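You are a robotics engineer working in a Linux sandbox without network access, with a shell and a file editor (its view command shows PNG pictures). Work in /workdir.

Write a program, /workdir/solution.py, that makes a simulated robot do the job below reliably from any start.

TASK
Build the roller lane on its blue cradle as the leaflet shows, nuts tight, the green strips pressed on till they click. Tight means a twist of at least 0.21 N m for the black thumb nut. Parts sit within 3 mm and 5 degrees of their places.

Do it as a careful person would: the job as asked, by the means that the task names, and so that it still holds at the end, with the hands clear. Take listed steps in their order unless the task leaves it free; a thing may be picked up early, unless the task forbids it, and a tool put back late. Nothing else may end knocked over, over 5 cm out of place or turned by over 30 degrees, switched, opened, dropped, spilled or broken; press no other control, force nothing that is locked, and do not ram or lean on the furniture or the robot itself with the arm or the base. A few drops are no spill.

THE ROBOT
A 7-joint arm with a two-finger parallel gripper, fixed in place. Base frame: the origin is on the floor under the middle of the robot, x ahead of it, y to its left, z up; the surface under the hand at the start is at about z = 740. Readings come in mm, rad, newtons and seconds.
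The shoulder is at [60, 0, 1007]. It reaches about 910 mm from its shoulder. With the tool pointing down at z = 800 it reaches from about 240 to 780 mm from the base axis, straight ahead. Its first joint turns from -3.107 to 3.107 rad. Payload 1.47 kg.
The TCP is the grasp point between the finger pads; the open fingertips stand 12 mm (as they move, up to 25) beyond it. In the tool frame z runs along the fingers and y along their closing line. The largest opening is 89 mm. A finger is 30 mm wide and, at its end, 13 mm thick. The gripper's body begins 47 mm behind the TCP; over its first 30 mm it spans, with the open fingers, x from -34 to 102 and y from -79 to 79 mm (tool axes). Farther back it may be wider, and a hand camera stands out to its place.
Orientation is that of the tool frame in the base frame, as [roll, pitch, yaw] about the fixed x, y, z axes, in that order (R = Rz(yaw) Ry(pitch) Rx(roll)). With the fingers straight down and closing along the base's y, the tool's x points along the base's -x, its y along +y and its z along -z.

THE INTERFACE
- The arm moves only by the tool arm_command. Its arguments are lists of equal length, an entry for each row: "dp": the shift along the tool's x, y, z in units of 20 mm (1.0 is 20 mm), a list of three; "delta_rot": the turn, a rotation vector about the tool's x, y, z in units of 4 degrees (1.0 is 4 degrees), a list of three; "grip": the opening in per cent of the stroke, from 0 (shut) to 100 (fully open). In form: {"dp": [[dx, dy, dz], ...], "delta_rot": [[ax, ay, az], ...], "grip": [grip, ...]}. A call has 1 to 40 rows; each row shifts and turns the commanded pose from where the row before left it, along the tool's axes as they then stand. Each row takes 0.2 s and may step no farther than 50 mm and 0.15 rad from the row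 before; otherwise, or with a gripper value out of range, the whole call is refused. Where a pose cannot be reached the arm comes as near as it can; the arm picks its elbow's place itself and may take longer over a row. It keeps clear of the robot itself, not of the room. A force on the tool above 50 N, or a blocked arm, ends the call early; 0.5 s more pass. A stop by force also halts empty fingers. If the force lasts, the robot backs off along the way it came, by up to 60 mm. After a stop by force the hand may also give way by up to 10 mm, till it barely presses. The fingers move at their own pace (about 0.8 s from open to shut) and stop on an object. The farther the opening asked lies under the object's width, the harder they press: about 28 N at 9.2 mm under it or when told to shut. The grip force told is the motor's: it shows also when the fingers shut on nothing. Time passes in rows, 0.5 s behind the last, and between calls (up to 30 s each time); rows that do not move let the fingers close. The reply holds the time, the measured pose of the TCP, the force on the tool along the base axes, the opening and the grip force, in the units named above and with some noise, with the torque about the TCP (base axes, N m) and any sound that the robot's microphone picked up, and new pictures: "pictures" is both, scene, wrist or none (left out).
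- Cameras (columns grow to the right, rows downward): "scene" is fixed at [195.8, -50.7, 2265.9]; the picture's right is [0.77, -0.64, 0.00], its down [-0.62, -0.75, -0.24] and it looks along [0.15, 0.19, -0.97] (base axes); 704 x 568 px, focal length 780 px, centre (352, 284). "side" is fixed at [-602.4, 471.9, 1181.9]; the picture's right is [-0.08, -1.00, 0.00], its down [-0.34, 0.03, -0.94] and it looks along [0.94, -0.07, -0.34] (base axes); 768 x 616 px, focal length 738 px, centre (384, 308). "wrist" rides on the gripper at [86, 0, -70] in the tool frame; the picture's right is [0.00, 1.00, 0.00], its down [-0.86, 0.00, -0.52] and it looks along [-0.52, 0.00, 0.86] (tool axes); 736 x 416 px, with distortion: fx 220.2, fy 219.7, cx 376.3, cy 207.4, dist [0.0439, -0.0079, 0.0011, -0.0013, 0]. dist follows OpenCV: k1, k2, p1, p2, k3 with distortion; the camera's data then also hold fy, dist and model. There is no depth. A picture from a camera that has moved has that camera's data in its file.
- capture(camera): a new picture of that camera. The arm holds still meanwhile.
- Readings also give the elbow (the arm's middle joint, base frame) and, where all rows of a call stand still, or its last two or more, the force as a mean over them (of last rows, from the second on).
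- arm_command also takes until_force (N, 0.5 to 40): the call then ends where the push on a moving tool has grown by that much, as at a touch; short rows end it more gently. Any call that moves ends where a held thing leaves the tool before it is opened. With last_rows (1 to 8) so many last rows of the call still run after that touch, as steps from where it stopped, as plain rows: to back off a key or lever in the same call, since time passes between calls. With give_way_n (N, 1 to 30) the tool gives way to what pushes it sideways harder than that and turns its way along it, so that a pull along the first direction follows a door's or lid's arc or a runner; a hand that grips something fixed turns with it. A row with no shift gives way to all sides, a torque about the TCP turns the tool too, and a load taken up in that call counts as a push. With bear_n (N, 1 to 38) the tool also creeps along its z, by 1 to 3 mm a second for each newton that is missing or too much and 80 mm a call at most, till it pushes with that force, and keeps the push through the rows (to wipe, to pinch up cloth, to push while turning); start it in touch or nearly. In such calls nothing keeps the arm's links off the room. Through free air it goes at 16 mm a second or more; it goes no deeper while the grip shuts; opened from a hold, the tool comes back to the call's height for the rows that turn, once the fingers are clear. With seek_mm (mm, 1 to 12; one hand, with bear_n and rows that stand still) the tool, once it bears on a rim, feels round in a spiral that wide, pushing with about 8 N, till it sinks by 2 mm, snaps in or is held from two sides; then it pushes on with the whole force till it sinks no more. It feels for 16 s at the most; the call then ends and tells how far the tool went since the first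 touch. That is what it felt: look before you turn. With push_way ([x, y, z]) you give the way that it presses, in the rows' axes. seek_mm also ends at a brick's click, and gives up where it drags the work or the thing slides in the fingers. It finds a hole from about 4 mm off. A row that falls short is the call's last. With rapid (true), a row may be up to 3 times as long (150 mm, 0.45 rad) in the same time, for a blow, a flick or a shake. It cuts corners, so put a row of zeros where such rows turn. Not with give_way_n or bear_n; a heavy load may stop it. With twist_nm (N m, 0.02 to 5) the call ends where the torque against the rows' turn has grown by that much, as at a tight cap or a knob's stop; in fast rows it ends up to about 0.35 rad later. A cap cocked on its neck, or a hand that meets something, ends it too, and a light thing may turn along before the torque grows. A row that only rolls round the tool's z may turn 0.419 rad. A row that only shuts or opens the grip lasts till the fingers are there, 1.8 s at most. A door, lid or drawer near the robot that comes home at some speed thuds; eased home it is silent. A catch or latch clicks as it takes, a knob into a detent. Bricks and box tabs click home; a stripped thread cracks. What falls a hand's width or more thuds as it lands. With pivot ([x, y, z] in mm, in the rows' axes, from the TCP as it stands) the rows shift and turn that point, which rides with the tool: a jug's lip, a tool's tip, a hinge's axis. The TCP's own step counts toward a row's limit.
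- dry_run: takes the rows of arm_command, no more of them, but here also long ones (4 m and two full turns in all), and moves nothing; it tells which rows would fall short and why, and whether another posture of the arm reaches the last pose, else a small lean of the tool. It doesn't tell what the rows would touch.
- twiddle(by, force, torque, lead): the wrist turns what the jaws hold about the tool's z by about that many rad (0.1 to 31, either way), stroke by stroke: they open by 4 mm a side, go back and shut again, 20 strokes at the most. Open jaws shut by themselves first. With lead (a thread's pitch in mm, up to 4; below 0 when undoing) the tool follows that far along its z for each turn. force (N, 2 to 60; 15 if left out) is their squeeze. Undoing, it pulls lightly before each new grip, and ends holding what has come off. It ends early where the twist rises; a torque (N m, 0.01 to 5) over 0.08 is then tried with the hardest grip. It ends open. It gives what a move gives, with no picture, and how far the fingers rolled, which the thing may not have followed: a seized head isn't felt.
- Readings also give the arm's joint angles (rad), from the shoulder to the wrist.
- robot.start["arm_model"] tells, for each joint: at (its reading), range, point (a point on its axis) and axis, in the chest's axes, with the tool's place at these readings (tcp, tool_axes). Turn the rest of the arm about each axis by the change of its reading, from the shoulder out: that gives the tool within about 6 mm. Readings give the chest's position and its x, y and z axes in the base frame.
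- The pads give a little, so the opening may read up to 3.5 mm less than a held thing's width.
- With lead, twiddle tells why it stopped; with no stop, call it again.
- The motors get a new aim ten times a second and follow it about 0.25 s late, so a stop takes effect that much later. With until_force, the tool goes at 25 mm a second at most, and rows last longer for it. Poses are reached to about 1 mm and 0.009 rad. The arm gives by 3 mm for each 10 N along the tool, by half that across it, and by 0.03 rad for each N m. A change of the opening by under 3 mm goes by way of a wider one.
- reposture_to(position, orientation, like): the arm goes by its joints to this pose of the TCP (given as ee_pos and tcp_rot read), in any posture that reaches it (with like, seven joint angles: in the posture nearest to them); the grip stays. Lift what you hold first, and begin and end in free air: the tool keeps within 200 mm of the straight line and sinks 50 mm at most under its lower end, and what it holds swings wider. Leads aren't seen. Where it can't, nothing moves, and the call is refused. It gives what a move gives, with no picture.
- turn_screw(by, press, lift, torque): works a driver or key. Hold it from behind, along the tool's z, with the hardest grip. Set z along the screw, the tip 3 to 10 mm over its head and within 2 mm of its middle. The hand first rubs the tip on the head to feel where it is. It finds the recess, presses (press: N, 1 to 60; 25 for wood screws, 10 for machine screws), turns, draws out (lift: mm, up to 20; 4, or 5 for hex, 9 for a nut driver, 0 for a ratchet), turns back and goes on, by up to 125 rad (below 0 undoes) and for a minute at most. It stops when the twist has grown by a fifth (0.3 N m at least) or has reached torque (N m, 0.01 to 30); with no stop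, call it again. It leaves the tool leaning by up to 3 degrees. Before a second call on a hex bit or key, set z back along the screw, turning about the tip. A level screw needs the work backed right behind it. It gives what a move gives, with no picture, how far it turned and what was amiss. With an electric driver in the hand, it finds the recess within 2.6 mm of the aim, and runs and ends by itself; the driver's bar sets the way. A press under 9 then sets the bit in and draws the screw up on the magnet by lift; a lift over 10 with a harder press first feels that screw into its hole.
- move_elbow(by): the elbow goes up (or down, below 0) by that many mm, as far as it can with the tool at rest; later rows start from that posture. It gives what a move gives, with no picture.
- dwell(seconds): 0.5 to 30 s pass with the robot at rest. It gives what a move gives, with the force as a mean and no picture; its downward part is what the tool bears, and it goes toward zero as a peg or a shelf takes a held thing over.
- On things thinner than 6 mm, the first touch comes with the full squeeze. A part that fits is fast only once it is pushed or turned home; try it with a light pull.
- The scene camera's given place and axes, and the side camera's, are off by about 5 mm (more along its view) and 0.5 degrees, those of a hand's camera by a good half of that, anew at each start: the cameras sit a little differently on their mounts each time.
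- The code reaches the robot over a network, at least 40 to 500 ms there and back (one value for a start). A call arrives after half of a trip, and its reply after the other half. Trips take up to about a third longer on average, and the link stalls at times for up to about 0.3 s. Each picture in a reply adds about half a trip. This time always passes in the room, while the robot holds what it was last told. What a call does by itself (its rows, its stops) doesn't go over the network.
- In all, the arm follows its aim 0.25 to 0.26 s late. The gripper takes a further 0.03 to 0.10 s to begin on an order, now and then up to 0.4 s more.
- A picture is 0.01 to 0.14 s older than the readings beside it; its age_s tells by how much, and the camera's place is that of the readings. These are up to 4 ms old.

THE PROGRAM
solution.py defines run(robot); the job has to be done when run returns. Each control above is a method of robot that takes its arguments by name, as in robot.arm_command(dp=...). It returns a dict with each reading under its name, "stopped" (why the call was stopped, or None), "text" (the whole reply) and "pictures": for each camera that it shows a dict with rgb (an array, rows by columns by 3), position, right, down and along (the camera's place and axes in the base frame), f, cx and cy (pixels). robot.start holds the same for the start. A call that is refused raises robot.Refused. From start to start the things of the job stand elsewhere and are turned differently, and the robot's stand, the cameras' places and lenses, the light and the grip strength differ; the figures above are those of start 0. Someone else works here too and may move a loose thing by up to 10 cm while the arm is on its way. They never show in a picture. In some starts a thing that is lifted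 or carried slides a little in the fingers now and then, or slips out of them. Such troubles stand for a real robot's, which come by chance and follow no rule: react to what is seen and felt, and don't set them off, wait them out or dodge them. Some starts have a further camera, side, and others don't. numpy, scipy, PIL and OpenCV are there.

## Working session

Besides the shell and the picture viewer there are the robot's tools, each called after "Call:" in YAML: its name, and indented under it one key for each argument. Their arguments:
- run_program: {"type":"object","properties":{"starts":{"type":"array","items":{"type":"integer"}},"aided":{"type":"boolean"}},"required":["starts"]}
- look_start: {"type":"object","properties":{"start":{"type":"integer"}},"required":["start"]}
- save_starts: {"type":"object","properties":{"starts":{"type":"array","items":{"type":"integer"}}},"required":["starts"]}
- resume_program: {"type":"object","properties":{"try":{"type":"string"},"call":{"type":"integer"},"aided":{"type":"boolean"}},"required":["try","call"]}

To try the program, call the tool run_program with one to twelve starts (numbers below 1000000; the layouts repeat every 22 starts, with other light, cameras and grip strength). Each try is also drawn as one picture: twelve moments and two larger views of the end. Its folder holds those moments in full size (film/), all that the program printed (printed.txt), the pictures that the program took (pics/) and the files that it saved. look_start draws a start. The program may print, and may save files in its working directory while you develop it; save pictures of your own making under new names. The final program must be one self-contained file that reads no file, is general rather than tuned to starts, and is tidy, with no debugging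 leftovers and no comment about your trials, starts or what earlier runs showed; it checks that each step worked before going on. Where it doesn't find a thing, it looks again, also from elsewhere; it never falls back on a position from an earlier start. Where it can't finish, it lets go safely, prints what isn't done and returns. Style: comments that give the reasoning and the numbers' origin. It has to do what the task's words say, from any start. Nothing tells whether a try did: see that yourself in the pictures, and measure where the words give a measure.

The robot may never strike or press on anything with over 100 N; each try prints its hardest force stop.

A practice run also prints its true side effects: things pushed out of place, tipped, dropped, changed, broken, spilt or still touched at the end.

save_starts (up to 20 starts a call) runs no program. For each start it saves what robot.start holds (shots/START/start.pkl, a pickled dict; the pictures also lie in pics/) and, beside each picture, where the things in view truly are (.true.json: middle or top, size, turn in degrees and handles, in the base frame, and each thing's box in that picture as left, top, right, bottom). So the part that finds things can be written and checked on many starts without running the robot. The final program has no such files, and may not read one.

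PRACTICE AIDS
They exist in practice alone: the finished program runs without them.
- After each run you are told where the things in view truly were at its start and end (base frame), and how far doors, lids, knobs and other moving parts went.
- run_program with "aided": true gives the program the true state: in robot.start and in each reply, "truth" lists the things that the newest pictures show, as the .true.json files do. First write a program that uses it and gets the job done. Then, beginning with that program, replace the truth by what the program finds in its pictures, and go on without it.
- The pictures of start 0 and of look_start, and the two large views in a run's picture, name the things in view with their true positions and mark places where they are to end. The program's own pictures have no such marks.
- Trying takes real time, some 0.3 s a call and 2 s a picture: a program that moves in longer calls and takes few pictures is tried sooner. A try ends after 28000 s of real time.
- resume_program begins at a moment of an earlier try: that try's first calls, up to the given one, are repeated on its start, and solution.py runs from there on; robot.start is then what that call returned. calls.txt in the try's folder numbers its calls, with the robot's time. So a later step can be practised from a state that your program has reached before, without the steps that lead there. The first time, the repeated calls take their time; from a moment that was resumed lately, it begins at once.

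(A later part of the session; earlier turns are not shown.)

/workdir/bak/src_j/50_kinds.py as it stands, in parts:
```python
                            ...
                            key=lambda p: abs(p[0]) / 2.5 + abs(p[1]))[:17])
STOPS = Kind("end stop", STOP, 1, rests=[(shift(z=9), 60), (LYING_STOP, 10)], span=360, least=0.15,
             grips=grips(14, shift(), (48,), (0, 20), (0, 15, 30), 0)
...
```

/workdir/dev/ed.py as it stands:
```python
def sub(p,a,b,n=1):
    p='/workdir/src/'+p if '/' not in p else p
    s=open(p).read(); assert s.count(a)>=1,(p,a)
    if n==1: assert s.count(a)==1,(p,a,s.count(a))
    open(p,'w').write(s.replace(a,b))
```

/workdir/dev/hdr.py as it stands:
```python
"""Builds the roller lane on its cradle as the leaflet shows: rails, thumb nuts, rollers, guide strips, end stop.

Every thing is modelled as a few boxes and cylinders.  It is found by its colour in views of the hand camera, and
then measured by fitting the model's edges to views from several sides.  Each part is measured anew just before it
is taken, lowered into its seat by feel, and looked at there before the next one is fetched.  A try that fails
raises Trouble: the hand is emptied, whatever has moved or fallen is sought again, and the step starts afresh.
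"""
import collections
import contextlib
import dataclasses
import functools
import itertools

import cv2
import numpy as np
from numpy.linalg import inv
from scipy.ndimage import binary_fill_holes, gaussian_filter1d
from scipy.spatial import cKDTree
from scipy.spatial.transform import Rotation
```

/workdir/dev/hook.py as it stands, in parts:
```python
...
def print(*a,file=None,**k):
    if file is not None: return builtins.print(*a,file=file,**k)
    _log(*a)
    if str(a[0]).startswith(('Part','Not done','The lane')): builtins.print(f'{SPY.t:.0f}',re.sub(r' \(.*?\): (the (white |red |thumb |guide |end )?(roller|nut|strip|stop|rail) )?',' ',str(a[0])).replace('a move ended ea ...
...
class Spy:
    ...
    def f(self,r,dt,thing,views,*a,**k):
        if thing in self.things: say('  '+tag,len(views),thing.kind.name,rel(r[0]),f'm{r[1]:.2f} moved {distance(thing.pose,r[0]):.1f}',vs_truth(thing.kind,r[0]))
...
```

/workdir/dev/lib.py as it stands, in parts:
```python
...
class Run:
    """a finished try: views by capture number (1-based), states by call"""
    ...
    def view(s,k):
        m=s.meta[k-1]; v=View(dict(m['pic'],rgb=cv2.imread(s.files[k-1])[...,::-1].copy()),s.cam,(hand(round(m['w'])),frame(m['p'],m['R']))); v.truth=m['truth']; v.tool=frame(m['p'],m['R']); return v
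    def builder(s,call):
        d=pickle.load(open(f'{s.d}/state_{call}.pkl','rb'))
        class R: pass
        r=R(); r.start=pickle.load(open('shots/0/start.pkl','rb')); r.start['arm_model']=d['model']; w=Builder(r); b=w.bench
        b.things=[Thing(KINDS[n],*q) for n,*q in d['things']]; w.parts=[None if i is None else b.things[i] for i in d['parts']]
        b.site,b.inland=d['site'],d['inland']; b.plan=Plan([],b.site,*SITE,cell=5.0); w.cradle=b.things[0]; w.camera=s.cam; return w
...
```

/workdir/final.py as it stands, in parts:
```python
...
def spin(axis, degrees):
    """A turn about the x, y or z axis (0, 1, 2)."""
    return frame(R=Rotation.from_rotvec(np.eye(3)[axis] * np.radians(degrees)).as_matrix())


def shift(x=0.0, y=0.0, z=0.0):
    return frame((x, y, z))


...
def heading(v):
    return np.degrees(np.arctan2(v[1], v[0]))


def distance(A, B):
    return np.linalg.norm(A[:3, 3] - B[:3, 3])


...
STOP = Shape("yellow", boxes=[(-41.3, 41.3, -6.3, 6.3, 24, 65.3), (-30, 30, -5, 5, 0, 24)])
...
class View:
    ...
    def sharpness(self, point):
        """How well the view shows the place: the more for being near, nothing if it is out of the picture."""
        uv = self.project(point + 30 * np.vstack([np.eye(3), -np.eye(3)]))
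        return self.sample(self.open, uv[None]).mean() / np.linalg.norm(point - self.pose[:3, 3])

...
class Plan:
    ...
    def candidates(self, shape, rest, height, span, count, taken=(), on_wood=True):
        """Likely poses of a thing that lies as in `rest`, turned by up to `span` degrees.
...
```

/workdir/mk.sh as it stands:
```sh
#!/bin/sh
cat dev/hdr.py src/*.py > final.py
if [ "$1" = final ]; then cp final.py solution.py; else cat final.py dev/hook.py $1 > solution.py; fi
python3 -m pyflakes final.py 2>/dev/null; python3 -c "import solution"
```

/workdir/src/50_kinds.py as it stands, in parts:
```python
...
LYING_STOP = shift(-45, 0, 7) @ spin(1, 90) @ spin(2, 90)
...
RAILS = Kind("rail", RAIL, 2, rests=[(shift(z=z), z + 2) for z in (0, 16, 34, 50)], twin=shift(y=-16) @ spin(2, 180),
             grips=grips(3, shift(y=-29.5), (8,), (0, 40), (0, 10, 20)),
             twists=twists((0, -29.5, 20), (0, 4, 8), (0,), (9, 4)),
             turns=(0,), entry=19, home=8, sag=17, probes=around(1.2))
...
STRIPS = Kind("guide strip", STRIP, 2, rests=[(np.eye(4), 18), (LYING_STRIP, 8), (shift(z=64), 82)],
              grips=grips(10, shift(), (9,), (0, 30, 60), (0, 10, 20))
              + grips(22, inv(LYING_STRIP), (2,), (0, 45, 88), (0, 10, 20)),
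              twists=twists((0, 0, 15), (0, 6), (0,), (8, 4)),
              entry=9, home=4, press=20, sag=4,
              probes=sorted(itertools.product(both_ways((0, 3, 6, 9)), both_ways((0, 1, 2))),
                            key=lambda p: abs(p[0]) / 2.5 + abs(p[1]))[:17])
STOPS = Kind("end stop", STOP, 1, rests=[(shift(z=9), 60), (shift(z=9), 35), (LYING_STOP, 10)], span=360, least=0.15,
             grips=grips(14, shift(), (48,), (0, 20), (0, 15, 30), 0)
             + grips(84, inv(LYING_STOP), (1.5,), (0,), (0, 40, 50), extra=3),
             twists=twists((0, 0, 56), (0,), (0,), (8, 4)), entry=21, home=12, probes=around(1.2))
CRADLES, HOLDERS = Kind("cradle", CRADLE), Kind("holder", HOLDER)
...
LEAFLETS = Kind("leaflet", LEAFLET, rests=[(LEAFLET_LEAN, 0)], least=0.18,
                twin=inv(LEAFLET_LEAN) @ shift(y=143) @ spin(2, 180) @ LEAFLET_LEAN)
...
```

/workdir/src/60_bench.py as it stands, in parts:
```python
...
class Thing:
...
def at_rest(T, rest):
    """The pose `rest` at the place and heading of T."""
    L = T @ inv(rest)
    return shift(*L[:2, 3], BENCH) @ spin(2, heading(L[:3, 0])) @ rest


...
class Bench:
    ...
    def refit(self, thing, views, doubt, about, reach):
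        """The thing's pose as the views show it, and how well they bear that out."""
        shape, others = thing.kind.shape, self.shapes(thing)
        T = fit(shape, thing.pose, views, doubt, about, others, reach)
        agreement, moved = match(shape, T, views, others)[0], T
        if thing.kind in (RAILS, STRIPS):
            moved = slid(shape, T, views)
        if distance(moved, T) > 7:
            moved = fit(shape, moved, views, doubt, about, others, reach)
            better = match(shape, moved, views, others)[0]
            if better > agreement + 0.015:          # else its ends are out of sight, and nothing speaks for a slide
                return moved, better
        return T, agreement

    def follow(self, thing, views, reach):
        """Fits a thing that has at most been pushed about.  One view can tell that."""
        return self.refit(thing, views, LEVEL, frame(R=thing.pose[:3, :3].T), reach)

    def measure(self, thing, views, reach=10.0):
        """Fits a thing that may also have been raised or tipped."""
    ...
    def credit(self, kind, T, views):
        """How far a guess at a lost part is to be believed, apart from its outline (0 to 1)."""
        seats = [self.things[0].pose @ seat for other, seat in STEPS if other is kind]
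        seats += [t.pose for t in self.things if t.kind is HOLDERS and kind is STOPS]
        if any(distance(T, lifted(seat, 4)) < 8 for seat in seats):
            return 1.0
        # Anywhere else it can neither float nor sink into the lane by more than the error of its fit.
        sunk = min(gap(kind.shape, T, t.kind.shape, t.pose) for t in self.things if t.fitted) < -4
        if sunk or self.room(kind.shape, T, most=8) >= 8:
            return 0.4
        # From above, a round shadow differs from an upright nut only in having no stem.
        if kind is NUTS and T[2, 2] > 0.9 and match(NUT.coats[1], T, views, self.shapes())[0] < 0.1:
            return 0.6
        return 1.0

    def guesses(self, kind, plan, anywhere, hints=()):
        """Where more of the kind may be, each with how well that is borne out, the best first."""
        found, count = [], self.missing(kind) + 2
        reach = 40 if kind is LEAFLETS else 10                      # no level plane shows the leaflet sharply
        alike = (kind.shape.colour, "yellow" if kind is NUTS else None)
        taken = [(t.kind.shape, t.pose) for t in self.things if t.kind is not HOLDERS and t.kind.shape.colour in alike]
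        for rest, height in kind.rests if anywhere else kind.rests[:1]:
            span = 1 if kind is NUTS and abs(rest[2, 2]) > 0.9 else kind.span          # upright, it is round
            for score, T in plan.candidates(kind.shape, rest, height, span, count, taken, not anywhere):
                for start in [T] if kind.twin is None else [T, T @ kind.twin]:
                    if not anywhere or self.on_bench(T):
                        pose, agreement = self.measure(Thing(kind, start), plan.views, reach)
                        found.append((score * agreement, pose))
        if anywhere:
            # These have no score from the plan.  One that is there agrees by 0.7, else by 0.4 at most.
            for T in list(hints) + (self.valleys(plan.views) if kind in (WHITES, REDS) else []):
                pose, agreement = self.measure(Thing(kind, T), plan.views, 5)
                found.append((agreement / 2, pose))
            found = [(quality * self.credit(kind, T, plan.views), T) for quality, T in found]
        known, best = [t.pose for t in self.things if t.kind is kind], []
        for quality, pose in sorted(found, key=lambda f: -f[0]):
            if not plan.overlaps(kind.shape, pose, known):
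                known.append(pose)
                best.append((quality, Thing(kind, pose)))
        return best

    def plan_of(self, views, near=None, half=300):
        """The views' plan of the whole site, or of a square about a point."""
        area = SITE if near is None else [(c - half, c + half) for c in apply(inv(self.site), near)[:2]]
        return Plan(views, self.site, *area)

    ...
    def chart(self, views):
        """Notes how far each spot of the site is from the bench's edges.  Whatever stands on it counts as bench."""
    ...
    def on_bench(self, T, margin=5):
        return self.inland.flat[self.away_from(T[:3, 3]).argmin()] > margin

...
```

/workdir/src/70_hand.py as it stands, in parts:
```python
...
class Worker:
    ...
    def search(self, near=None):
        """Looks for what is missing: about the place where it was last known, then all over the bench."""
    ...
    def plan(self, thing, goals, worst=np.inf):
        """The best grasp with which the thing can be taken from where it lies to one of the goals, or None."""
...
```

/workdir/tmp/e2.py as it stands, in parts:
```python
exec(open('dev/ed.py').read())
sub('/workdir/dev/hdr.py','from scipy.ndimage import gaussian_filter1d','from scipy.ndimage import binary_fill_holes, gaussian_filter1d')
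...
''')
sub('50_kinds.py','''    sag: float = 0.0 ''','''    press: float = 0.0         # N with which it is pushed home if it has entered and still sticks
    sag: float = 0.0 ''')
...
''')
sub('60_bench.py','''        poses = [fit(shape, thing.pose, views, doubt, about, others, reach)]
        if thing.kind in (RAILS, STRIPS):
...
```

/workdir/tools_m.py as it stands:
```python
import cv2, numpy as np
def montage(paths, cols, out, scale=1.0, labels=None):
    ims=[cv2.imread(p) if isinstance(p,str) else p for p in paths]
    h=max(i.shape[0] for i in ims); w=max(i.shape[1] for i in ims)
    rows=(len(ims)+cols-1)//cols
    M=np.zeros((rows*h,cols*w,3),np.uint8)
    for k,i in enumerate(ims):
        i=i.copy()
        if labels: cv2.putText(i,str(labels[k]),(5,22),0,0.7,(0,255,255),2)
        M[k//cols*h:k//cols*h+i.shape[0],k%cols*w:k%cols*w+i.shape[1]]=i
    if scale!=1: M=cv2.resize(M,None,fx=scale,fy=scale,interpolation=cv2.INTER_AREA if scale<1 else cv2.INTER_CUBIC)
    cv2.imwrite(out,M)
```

```bash
cd /workdir; export OMP_NUM_THREADS=1 OPENBLAS_NUM_THREADS=1; cat > tmp/t10.py <<'E'
exec(open('dev/lib.py').read())
import re
for d in sorted(glob.glob('runs/023*')+glob.glob('runs/03[01]*'))[int(sys.argv[1])::2]:
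    r=Run(d[5:]); call=min(int(f.split('_')[-1][:-4]) for f in glob.glob(d+'/state_*.pkl')); w=r.builder(call); b=w.bench
    L=open(d+'/log.txt').read(); n=int(re.search(r' p(\d+) discover',L)[1]); nv=int(re.search(r'discover (\d+)',L)[1])
    st=([t.pose for t in b.things if t.kind is STOPS] or [shift(638.7,193.6,749)@spin(2,60)])[0]
    b.things=[t for t in b.things if t.kind in (CRADLES,RAILS,LEAFLETS,STRIPS)]
    V=[r.view(k) for k in range(n-nv+1,n+1)]; plan=b.plan_of(V,st[:3,3],99); out=f'{d[-3:]} z{st[2,3]-740:.1f}'
    for h in (38,46,53,60):
        C=plan.candidates(STOP,shift(z=9),h,360,1)
        if not C: out+=' | none'; continue
        s,T=C[0]; P,a=b.measure(Thing(STOPS,T),V)
        out+=f' | s{s:.2f} e{distance(T,st):4.1f} a{a:.2f} e{distance(P,st):4.1f}'
    print(out,flush=True)
E
(python tmp/t10.py 0 > o1.txt & python tmp/t10.py 1 > o2.txt; wait); sort o1.txt o2.txt
```

```text
220 z9.2 | s0.47 e21.2 a0.69 e10.2 | s0.48 e24.8 a0.69 e10.2 | s0.45 e 3.1 a0.55 e 0.1 | s0.56 e 3.1 a0.55 e 0.1
221 z9.2 | s0.57 e 4.2 a0.67 e 0.0 | s0.52 e 6.7 a0.75 e 0.2 | s0.52 e 0.2 a0.68 e 0.0 | s0.59 e 3.0 a0.67 e 0.0
222 z9.0 | s0.56 e 9.0 a0.83 e 0.0 | s0.54 e 0.4 a0.83 e 0.0 | s0.55 e 3.0 a0.83 e 0.0 | s0.60 e 6.0 a0.83 e 0.0
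223 z9.2 | s0.53 e 6.0 a0.75 e 0.1 | s0.49 e 3.0 a0.75 e 0.1 | s0.49 e 6.7 a0.75 e 0.1 | s0.50 e 6.7 a0.75 e 0.1
224 z9.1 | s0.63 e 3.1 a0.79 e 0.0 | s0.64 e 0.8 a0.79 e 0.0 | s0.67 e 0.8 a0.79 e 0.0 | s0.70 e 3.1 a0.79 e 0.0
225 z9.2 | s0.49 e 3.0 a0.71 e 0.0 | s0.55 e 9.5 a0.72 e 0.1 | s0.53 e 9.0 a0.69 e 0.2 | s0.51 e 3.0 a0.72 e 0.1
226 z9.2 | s0.47 e 9.5 a0.62 e 0.1 | s0.47 e12.4 a0.63 e 0.1 | s0.46 e 9.0 a0.62 e 0.1 | s0.55 e 9.0 a0.62 e 0.1
227 z9.2 | s0.54 e 0.7 a0.77 e 0.1 | s0.50 e 0.7 a0.77 e 0.1 | s0.48 e 4.3 a0.77 e 0.0 | s0.49 e 6.0 a0.77 e 0.0
228 z9.3 | s0.44 e 3.0 a0.68 e 0.1 | s0.48 e12.4 a0.68 e 0.1 | s0.49 e12.4 a0.68 e 0.1 | s0.52 e12.4 a0.68 e 0.1
229 z9.2 | s0.52 e 6.0 a0.78 e 0.4 | s0.51 e 6.7 a0.79 e 0.5 | s0.49 e 0.0 a0.79 e 0.5 | s0.52 e 6.7 a0.79 e 0.4
246 z9.1 | s0.61 e 3.1 a0.70 e 1.2 | s0.63 e 3.1 a0.67 e 0.0 | s0.67 e 0.6 a0.67 e 0.1 | s0.70 e 0.6 a0.67 e 0.1
247 z9.2 | s0.49 e 3.0 a0.71 e 0.1 | s0.55 e 9.0 a0.68 e 0.2 | s0.50 e 9.0 a0.68 e 0.2 | s0.50 e 3.0 a0.71 e 0.1
248 z9.1 | s0.46 e 9.5 a0.55 e 0.2 | s0.48 e12.4 a0.55 e 0.2 | s0.44 e 9.5 a0.61 e 0.0 | s0.54 e 9.5 a0.62 e 0.0
249 z9.2 | s0.52 e 1.0 a0.80 e 0.0 | s0.48 e 3.2 a0.80 e 0.1 | s0.47 e 6.1 a0.80 e 0.1 | s0.48 e 6.1 a0.80 e 0.1
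250 z9.0 | s0.44 e 3.0 a0.63 e 0.0 | s0.47 e12.0 a0.24 e 6.0 | s0.48 e 9.5 a0.62 e 0.2 | s0.52 e12.4 a0.63 e 0.0
251 z9.2 | s0.53 e 6.1 a0.84 e 0.1 | s0.52 e 6.8 a0.84 e 0.1 | s0.49 e 4.3 a0.84 e 0.1 | s0.53 e 6.8 a0.84 e 0.1
252 z8.7 | s0.44 e 0.5 a0.71 e 0.3 | s0.47 e12.4 a0.69 e 0.3 | s0.48 e12.4 a0.69 e 0.3 | s0.47 e12.0 a0.73 e 0.0
253 z9.1 | s0.56 e12.0 a0.85 e 0.3 | s0.53 e 9.0 a0.85 e 0.2 | s0.51 e 6.1 a0.75 e 0.1 | s0.54 e 9.0 a0.76 e 0.0
254 z8.8 | s0.58 e 6.0 a0.83 e 0.1 | s0.57 e 3.0 a0.83 e 0.1 | s0.59 e 0.1 a0.83 e 0.1 | s0.62 e 3.0 a0.83 e 0.1
255 z12.8 | s0.49 e10.0 a0.65 e 4.3 | s0.42 e10.5 a0.66 e 4.2 | s0.43 e10.5 a0.46 e 0.1 | s0.48 e10.5 a0.72 e 4.8
256 z9.2 | s0.52 e 0.6 a0.76 e 0.1 | s0.50 e 6.0 a0.76 e 0.1 | s0.54 e 6.0 a0.76 e 0.2 | s0.56 e 9.0 a0.76 e 0.1
257 z9.5 | s0.48 e 0.4 a0.79 e 0.0 | s0.52 e 9.5 a0.78 e 0.1 | s0.46 e 9.0 a0.79 e 0.1 | s0.51 e 9.5 a0.79 e 0.1
258 z9.0 | s0.58 e 4.3 a0.74 e 0.4 | s0.58 e 0.5 a0.76 e 0.4 | s0.58 e 0.5 a0.76 e 0.4 | s0.60 e 3.0 a0.75 e 0.3
259 z9.7 | s0.44 e21.2 a0.69 e 8.7 | s0.51 e21.2 a0.57 e 9.7 | s0.47 e 3.2 a0.46 e11.6 | s0.57 e 3.2 a0.46 e11.6
260 z9.1 | s0.60 e 3.1 a0.76 e 0.0 | s0.59 e 3.1 a0.76 e 0.0 | s0.59 e 0.6 a0.76 e 0.0 | s0.62 e 0.6 a0.76 e 0.0
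261 z16.4 | s0.54 e 7.6 a0.83 e 7.3 | s0.53 e 7.0 a0.83 e 7.3 | s0.55 e 8.2 a0.83 e 7.3 | s0.57 e 9.7 a0.69 e 0.1
262 z9.0 | s0.48 e12.0 a0.73 e 0.2 | s0.42 e 9.5 a0.72 e 0.3 | s0.47 e12.4 a0.58 e11.3 | s0.50 e12.4 a0.58 e11.3
263 z9.0 | s0.45 e12.0 a0.73 e 0.0 | s0.49 e12.0 a0.73 e 0.0 | s0.47 e 9.0 a0.72 e 0.0 | s0.51 e 9.5 a0.72 e 0.0
264 z9.2 | s0.48 e 9.5 a0.70 e 0.0 | s0.48 e12.4 a0.70 e 0.0 | s0.43 e 9.0 a0.70 e 0.0 | s0.55 e 9.5 a0.70 e 0.0
265 z9.2 | s0.56 e 4.3 a0.75 e 0.1 | s0.51 e 0.7 a0.68 e 0.1 | s0.52 e 3.1 a0.68 e 0.1 | s0.59 e 3.1 a0.68 e 0.1
266 z9.0 | s0.56 e 9.0 a0.79 e 0.1 | s0.55 e 0.7 a0.79 e 0.0 | s0.55 e 4.3 a0.79 e 0.0 | s0.60 e 3.1 a0.79 e 0.0
267 z9.0 | s0.55 e 6.0 a0.74 e 0.0 | s0.50 e 3.0 a0.74 e 0.0 | s0.50 e 3.0 a0.74 e 0.0 | s0.52 e 6.7 a0.74 e 0.0
```

```bash
cd /workdir; export OMP_NUM_THREADS=1 OPENBLAS_NUM_THREADS=1; python - <<'E'
s=open('tmp/t10.py').read()
s=s.replace("for h in (38,46,53,60):","for h in (38,60):").replace("""        s,T=C[0]; P,a=b.measure(Thing(STOPS,T),V)
        out+=f' | s{s:.2f} e{distance(T,st):4.1f} a{a:.2f} e{distance(P,st):4.1f}'""","""        s,T=C[0]; P,a=b.measure(Thing(STOPS,T),V,20); Q,c=b.measure(Thing(STOPS,b.follow(Thing(STOPS,T),sorted(V,key=lambda v:-v.sharpness(T[:3,3]))[:4],20)[0]),V,10)
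        out+=f' | s{s:.2f} a{a:.2f} e{distance(P,st):4.1f} z{P[2,3]-740:.0f}  a{c:.2f} e{distance(Q,st):4.1f} z{Q[2,3]-740:.0f}'""")
open('tmp/t11.py','w').write(s)
E
(python tmp/t11.py 0 > o1.txt & python tmp/t11.py 1 > o2.txt; wait); sort o1.txt o2.txt
```

```text
220 z9.2 | s0.47 a0.57 e 0.5 z9  a0.68 e10.2 z9 | s0.56 a0.55 e 0.1 z9  a0.69 e10.2 z9
221 z9.2 | s0.57 a0.68 e 0.1 z9  a0.67 e 0.0 z9 | s0.59 a0.67 e 0.0 z9  a0.68 e 0.1 z9
222 z9.0 | s0.56 a0.83 e 0.0 z9  a0.83 e 0.0 z9 | s0.60 a0.83 e 0.0 z9  a0.83 e 0.0 z9
223 z9.2 | s0.53 a0.74 e 0.1 z9  a0.74 e 0.1 z9 | s0.50 a0.74 e 0.1 z9  a0.75 e 0.0 z9
224 z9.1 | s0.63 a0.79 e 0.1 z9  a0.79 e 0.0 z9 | s0.70 a0.79 e 0.1 z9  a0.79 e 0.0 z9
225 z9.2 | s0.49 a0.71 e 0.0 z9  a0.72 e 0.1 z9 | s0.51 a0.72 e 0.1 z9  a0.72 e 0.0 z9
226 z9.2 | s0.47 a0.62 e 0.1 z9  a0.62 e 0.1 z9 | s0.55 a0.62 e 0.0 z9  a0.62 e 0.1 z9
227 z9.2 | s0.54 a0.77 e 0.0 z9  a0.77 e 0.0 z9 | s0.49 a0.76 e 0.1 z9  a0.77 e 0.0 z9
228 z9.3 | s0.44 a0.68 e 0.0 z9  a0.68 e 0.0 z9 | s0.52 a0.68 e 0.1 z9  a0.69 e 0.1 z9
229 z9.2 | s0.52 a0.78 e 0.4 z9  a0.79 e 0.6 z9 | s0.52 a0.78 e 0.6 z9  a0.79 e 0.6 z9
246 z9.1 | s0.61 a0.70 e 1.3 z9  a0.67 e 0.1 z9 | s0.70 a0.67 e 0.1 z9  a0.67 e 0.1 z9
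247 z9.2 | s0.49 a0.71 e 0.1 z9  a0.72 e 0.1 z9 | s0.50 a0.71 e 0.1 z9  a0.71 e 0.1 z9
248 z9.1 | s0.46 a0.55 e 0.2 z9  a0.62 e 0.0 z9 | s0.54 a0.61 e 0.0 z9  a0.61 e 0.1 z9
249 z9.2 | s0.52 a0.80 e 0.0 z9  a0.80 e 0.0 z9 | s0.48 a0.80 e 0.1 z9  a0.80 e 0.0 z9
250 z9.0 | s0.44 a0.62 e 0.0 z9  a0.63 e 0.0 z9 | s0.52 a0.62 e 0.0 z9  a0.63 e 0.1 z9
251 z9.2 | s0.53 a0.84 e 0.1 z9  a0.84 e 0.1 z9 | s0.53 a0.84 e 0.1 z9  a0.84 e 0.1 z9
252 z8.7 | s0.44 a0.71 e 0.3 z9  a0.71 e 0.3 z9 | s0.47 a0.73 e 0.0 z9  a0.70 e 0.2 z9
253 z9.1 | s0.56 a0.85 e 0.3 z9  a0.85 e 0.2 z9 | s0.54 a0.77 e 0.1 z9  a0.84 e 0.3 z9
254 z8.8 | s0.58 a0.83 e 0.1 z9  a0.83 e 0.1 z9 | s0.62 a0.83 e 0.1 z9  a0.83 e 0.1 z9
255 z12.8 | s0.49 a0.65 e 4.3 z9  a0.65 e 4.5 z9 | s0.48 a0.72 e 4.7 z9  a0.65 e 4.3 z9
256 z9.2 | s0.52 a0.76 e 0.1 z9  a0.76 e 0.2 z9 | s0.56 a0.76 e 0.1 z9  a0.77 e 0.1 z9
257 z9.5 | s0.48 a0.79 e 0.0 z9  a0.79 e 0.0 z9 | s0.51 a0.79 e 0.1 z9  a0.78 e 0.0 z9
258 z9.0 | s0.58 a0.75 e 0.2 z9  a0.75 e 0.2 z9 | s0.60 a0.75 e 0.2 z9  a0.76 e 0.2 z9
259 z9.7 | s0.44 a0.69 e 8.7 z9  a0.70 e 8.6 z9 | s0.57 a0.59 e 0.0 z10  a0.70 e 8.6 z9
260 z9.1 | s0.60 a0.77 e 0.0 z9  a0.76 e 0.0 z9 | s0.62 a0.77 e 0.1 z9  a0.76 e 0.1 z9
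261 z16.4 | s0.54 a0.83 e 7.3 z9  a0.83 e 7.3 z9 | s0.57 a0.83 e 7.3 z9  a0.83 e 7.3 z9
262 z9.0 | s0.48 a0.73 e 0.2 z9  a0.72 e 0.3 z9 | s0.50 a0.73 e 0.2 z9  a0.72 e 0.3 z9
263 z9.0 | s0.45 a0.72 e 0.0 z9  a0.72 e 0.0 z9 | s0.51 a0.72 e 0.1 z9  a0.72 e 0.0 z9
264 z9.2 | s0.48 a0.70 e 0.0 z9  a0.70 e 0.0 z9 | s0.55 a0.70 e 0.0 z9  a0.70 e 0.0 z9
265 z9.2 | s0.56 a0.75 e 0.1 z9  a0.68 e 0.1 z9 | s0.59 a0.68 e 0.0 z9  a0.68 e 0.0 z9
266 z9.0 | s0.56 a0.80 e 0.0 z9  a0.79 e 0.1 z9 | s0.60 a0.79 e 0.0 z9  a0.79 e 0.1 z9
267 z9.0 | s0.55 a0.74 e 0.1 z9  a0.74 e 0.0 z9 | s0.52 a0.74 e 0.0 z9  a0.75 e 0.0 z9
```

```bash
cd /workdir; export OMP_NUM_THREADS=1 OPENBLAS_NUM_THREADS=1; cat > tmp/e3.py <<'E'
exec(open('dev/ed.py').read())
sub('50_kinds.py','''rests=[(shift(z=9), 60), (shift(z=9), 35), (LYING_STOP, 10)]''','''rests=[(shift(z=9), 60), (LYING_STOP, 10)]''')
sub('60_bench.py','agreement + 0.015:   ','agreement + 0.025:   ')
sub('60_bench.py','''                    if not anywhere or self.on_bench(T):
                        pose, agreement = self.measure(Thing(kind, start), plan.views, reach)
                        found.append((score * agreement, pose))
''','''                    if anywhere and not self.on_bench(T):
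                        continue
                    if kind is STOPS:                               # so tall a plate is smeared by up to 20 mm
                        start = self.follow(Thing(kind, start), plan.views, 20)[0]
                    pose, agreement = self.measure(Thing(kind, start), plan.views, reach)
                    found.append((score * agreement, pose))
''')
sub('60_bench.py','''        seats += [t.pose for t in self.things if t.kind is HOLDERS and kind is STOPS]
''','''        if kind is STOPS:                                           # its holder is not sought, and may be anywhere
            seats.append(at_rest(T, kind.rests[0][0]))
''')
E
python tmp/e3.py; awk 'length>120{print FILENAME": "FNR}' src/*.py; cat > tmp/t6.py <<'E'
exec(open('dev/lib.py').read())
for n in (262,220,259,261,255):
    r=Run(glob.glob(f'runs/0*_start{n}')[-1][5:]); call=min(int(f.split('_')[-1][:-4]) for f in glob.glob(r.d+'/state_*.pkl')); w=r.builder(call); b=w.bench
    b.things=[t for t in b.things if t.kind not in (STOPS,HOLDERS)]
    V=[r.view(k) for k in range(2,13)]; b.chart(V)
    for aw,W in ((False,V),(True,V),(True,V[:6])): print(n,[(round(q,2),t.pose[:3,3],round(heading(t.pose[:3,0]))) for q,t in b.guesses(STOPS,b.plan_of(W),aw)][:2])
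E
python tmp/t6.py; ./mk.sh; rm -rf bak/src_k; cp -r src bak/src_k
```

```text
262 [(np.float64(0.36), array([638.67, 193.34, 749.03]), 60), (np.float64(0.06), array([593.15, 182.93, 748.99]), -35)]
262 [(np.float64(0.42), array([638.65, 193.34, 749.04]), 60), (np.float64(0.04), array([670.9 , 213.45, 753.34]), -32)]
262 [(np.float64(0.47), array([638.63, 193.86, 749.19]), 60), (np.float64(0.04), array([629.3 , 169.81, 751.81]), 137)]
220 [(np.float64(0.38), array([584.5 , 134.59, 748.77]), 43), (np.float64(0.09), array([576.6 , 147.39, 748.99]), 19)]
220 [(np.float64(0.41), array([584.5 , 134.59, 748.77]), 43), (np.float64(0.05), array([542.1, 141.3, 749. ]), 119)]
220 [(np.float64(0.44), array([584.18, 134.43, 748.73]), 43), (np.float64(0.06), array([606.77, 113.88, 747.02]), -137)]
259 [(np.float64(0.39), array([585.93, 214.8 , 749.28]), 44), (np.float64(0.03), array([569.12, 203.43, 749.  ]), 5)]
259 [(np.float64(0.42), array([585.93, 214.8 , 749.28]), 44), (np.float64(0.02), array([618.21, 233.34, 755.27]), -46)]
259 [(np.float64(0.45), array([585.74, 214.99, 748.98]), 44), (np.float64(0.06), array([600.13, 188.78, 747.  ]), -136)]
261 [(np.float64(0.48), array([715.86, 279.38, 749.05]), 48)]
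261 [(np.float64(0.59), array([715.86, 279.38, 749.05]), 48), (np.float64(0.05), array([744.03, 250.12, 752.91]), -131)]
261 [(np.float64(0.59), array([715.85, 279.4 , 749.06]), 48), (np.float64(0.07), array([743.73, 253.42, 747.  ]), -132)]
255 [(np.float64(0.31), array([ 521.93, -293.7 ,  748.97]), 2), (np.float64(0.04), array([ 486.28, -263.15,  749.02]), -90)]
255 [(np.float64(0.42), array([ 521.9 , -293.67,  749.  ]), 2), (np.float64(0.04), array([ 494.91, -307.95,  746.99]), 93)]
255 [(np.float64(0.54), array([ 521.69, -293.74,  748.98]), 2), (np.float64(0.07), array([ 489.57, -304.12,  754.94]), 87)]
```

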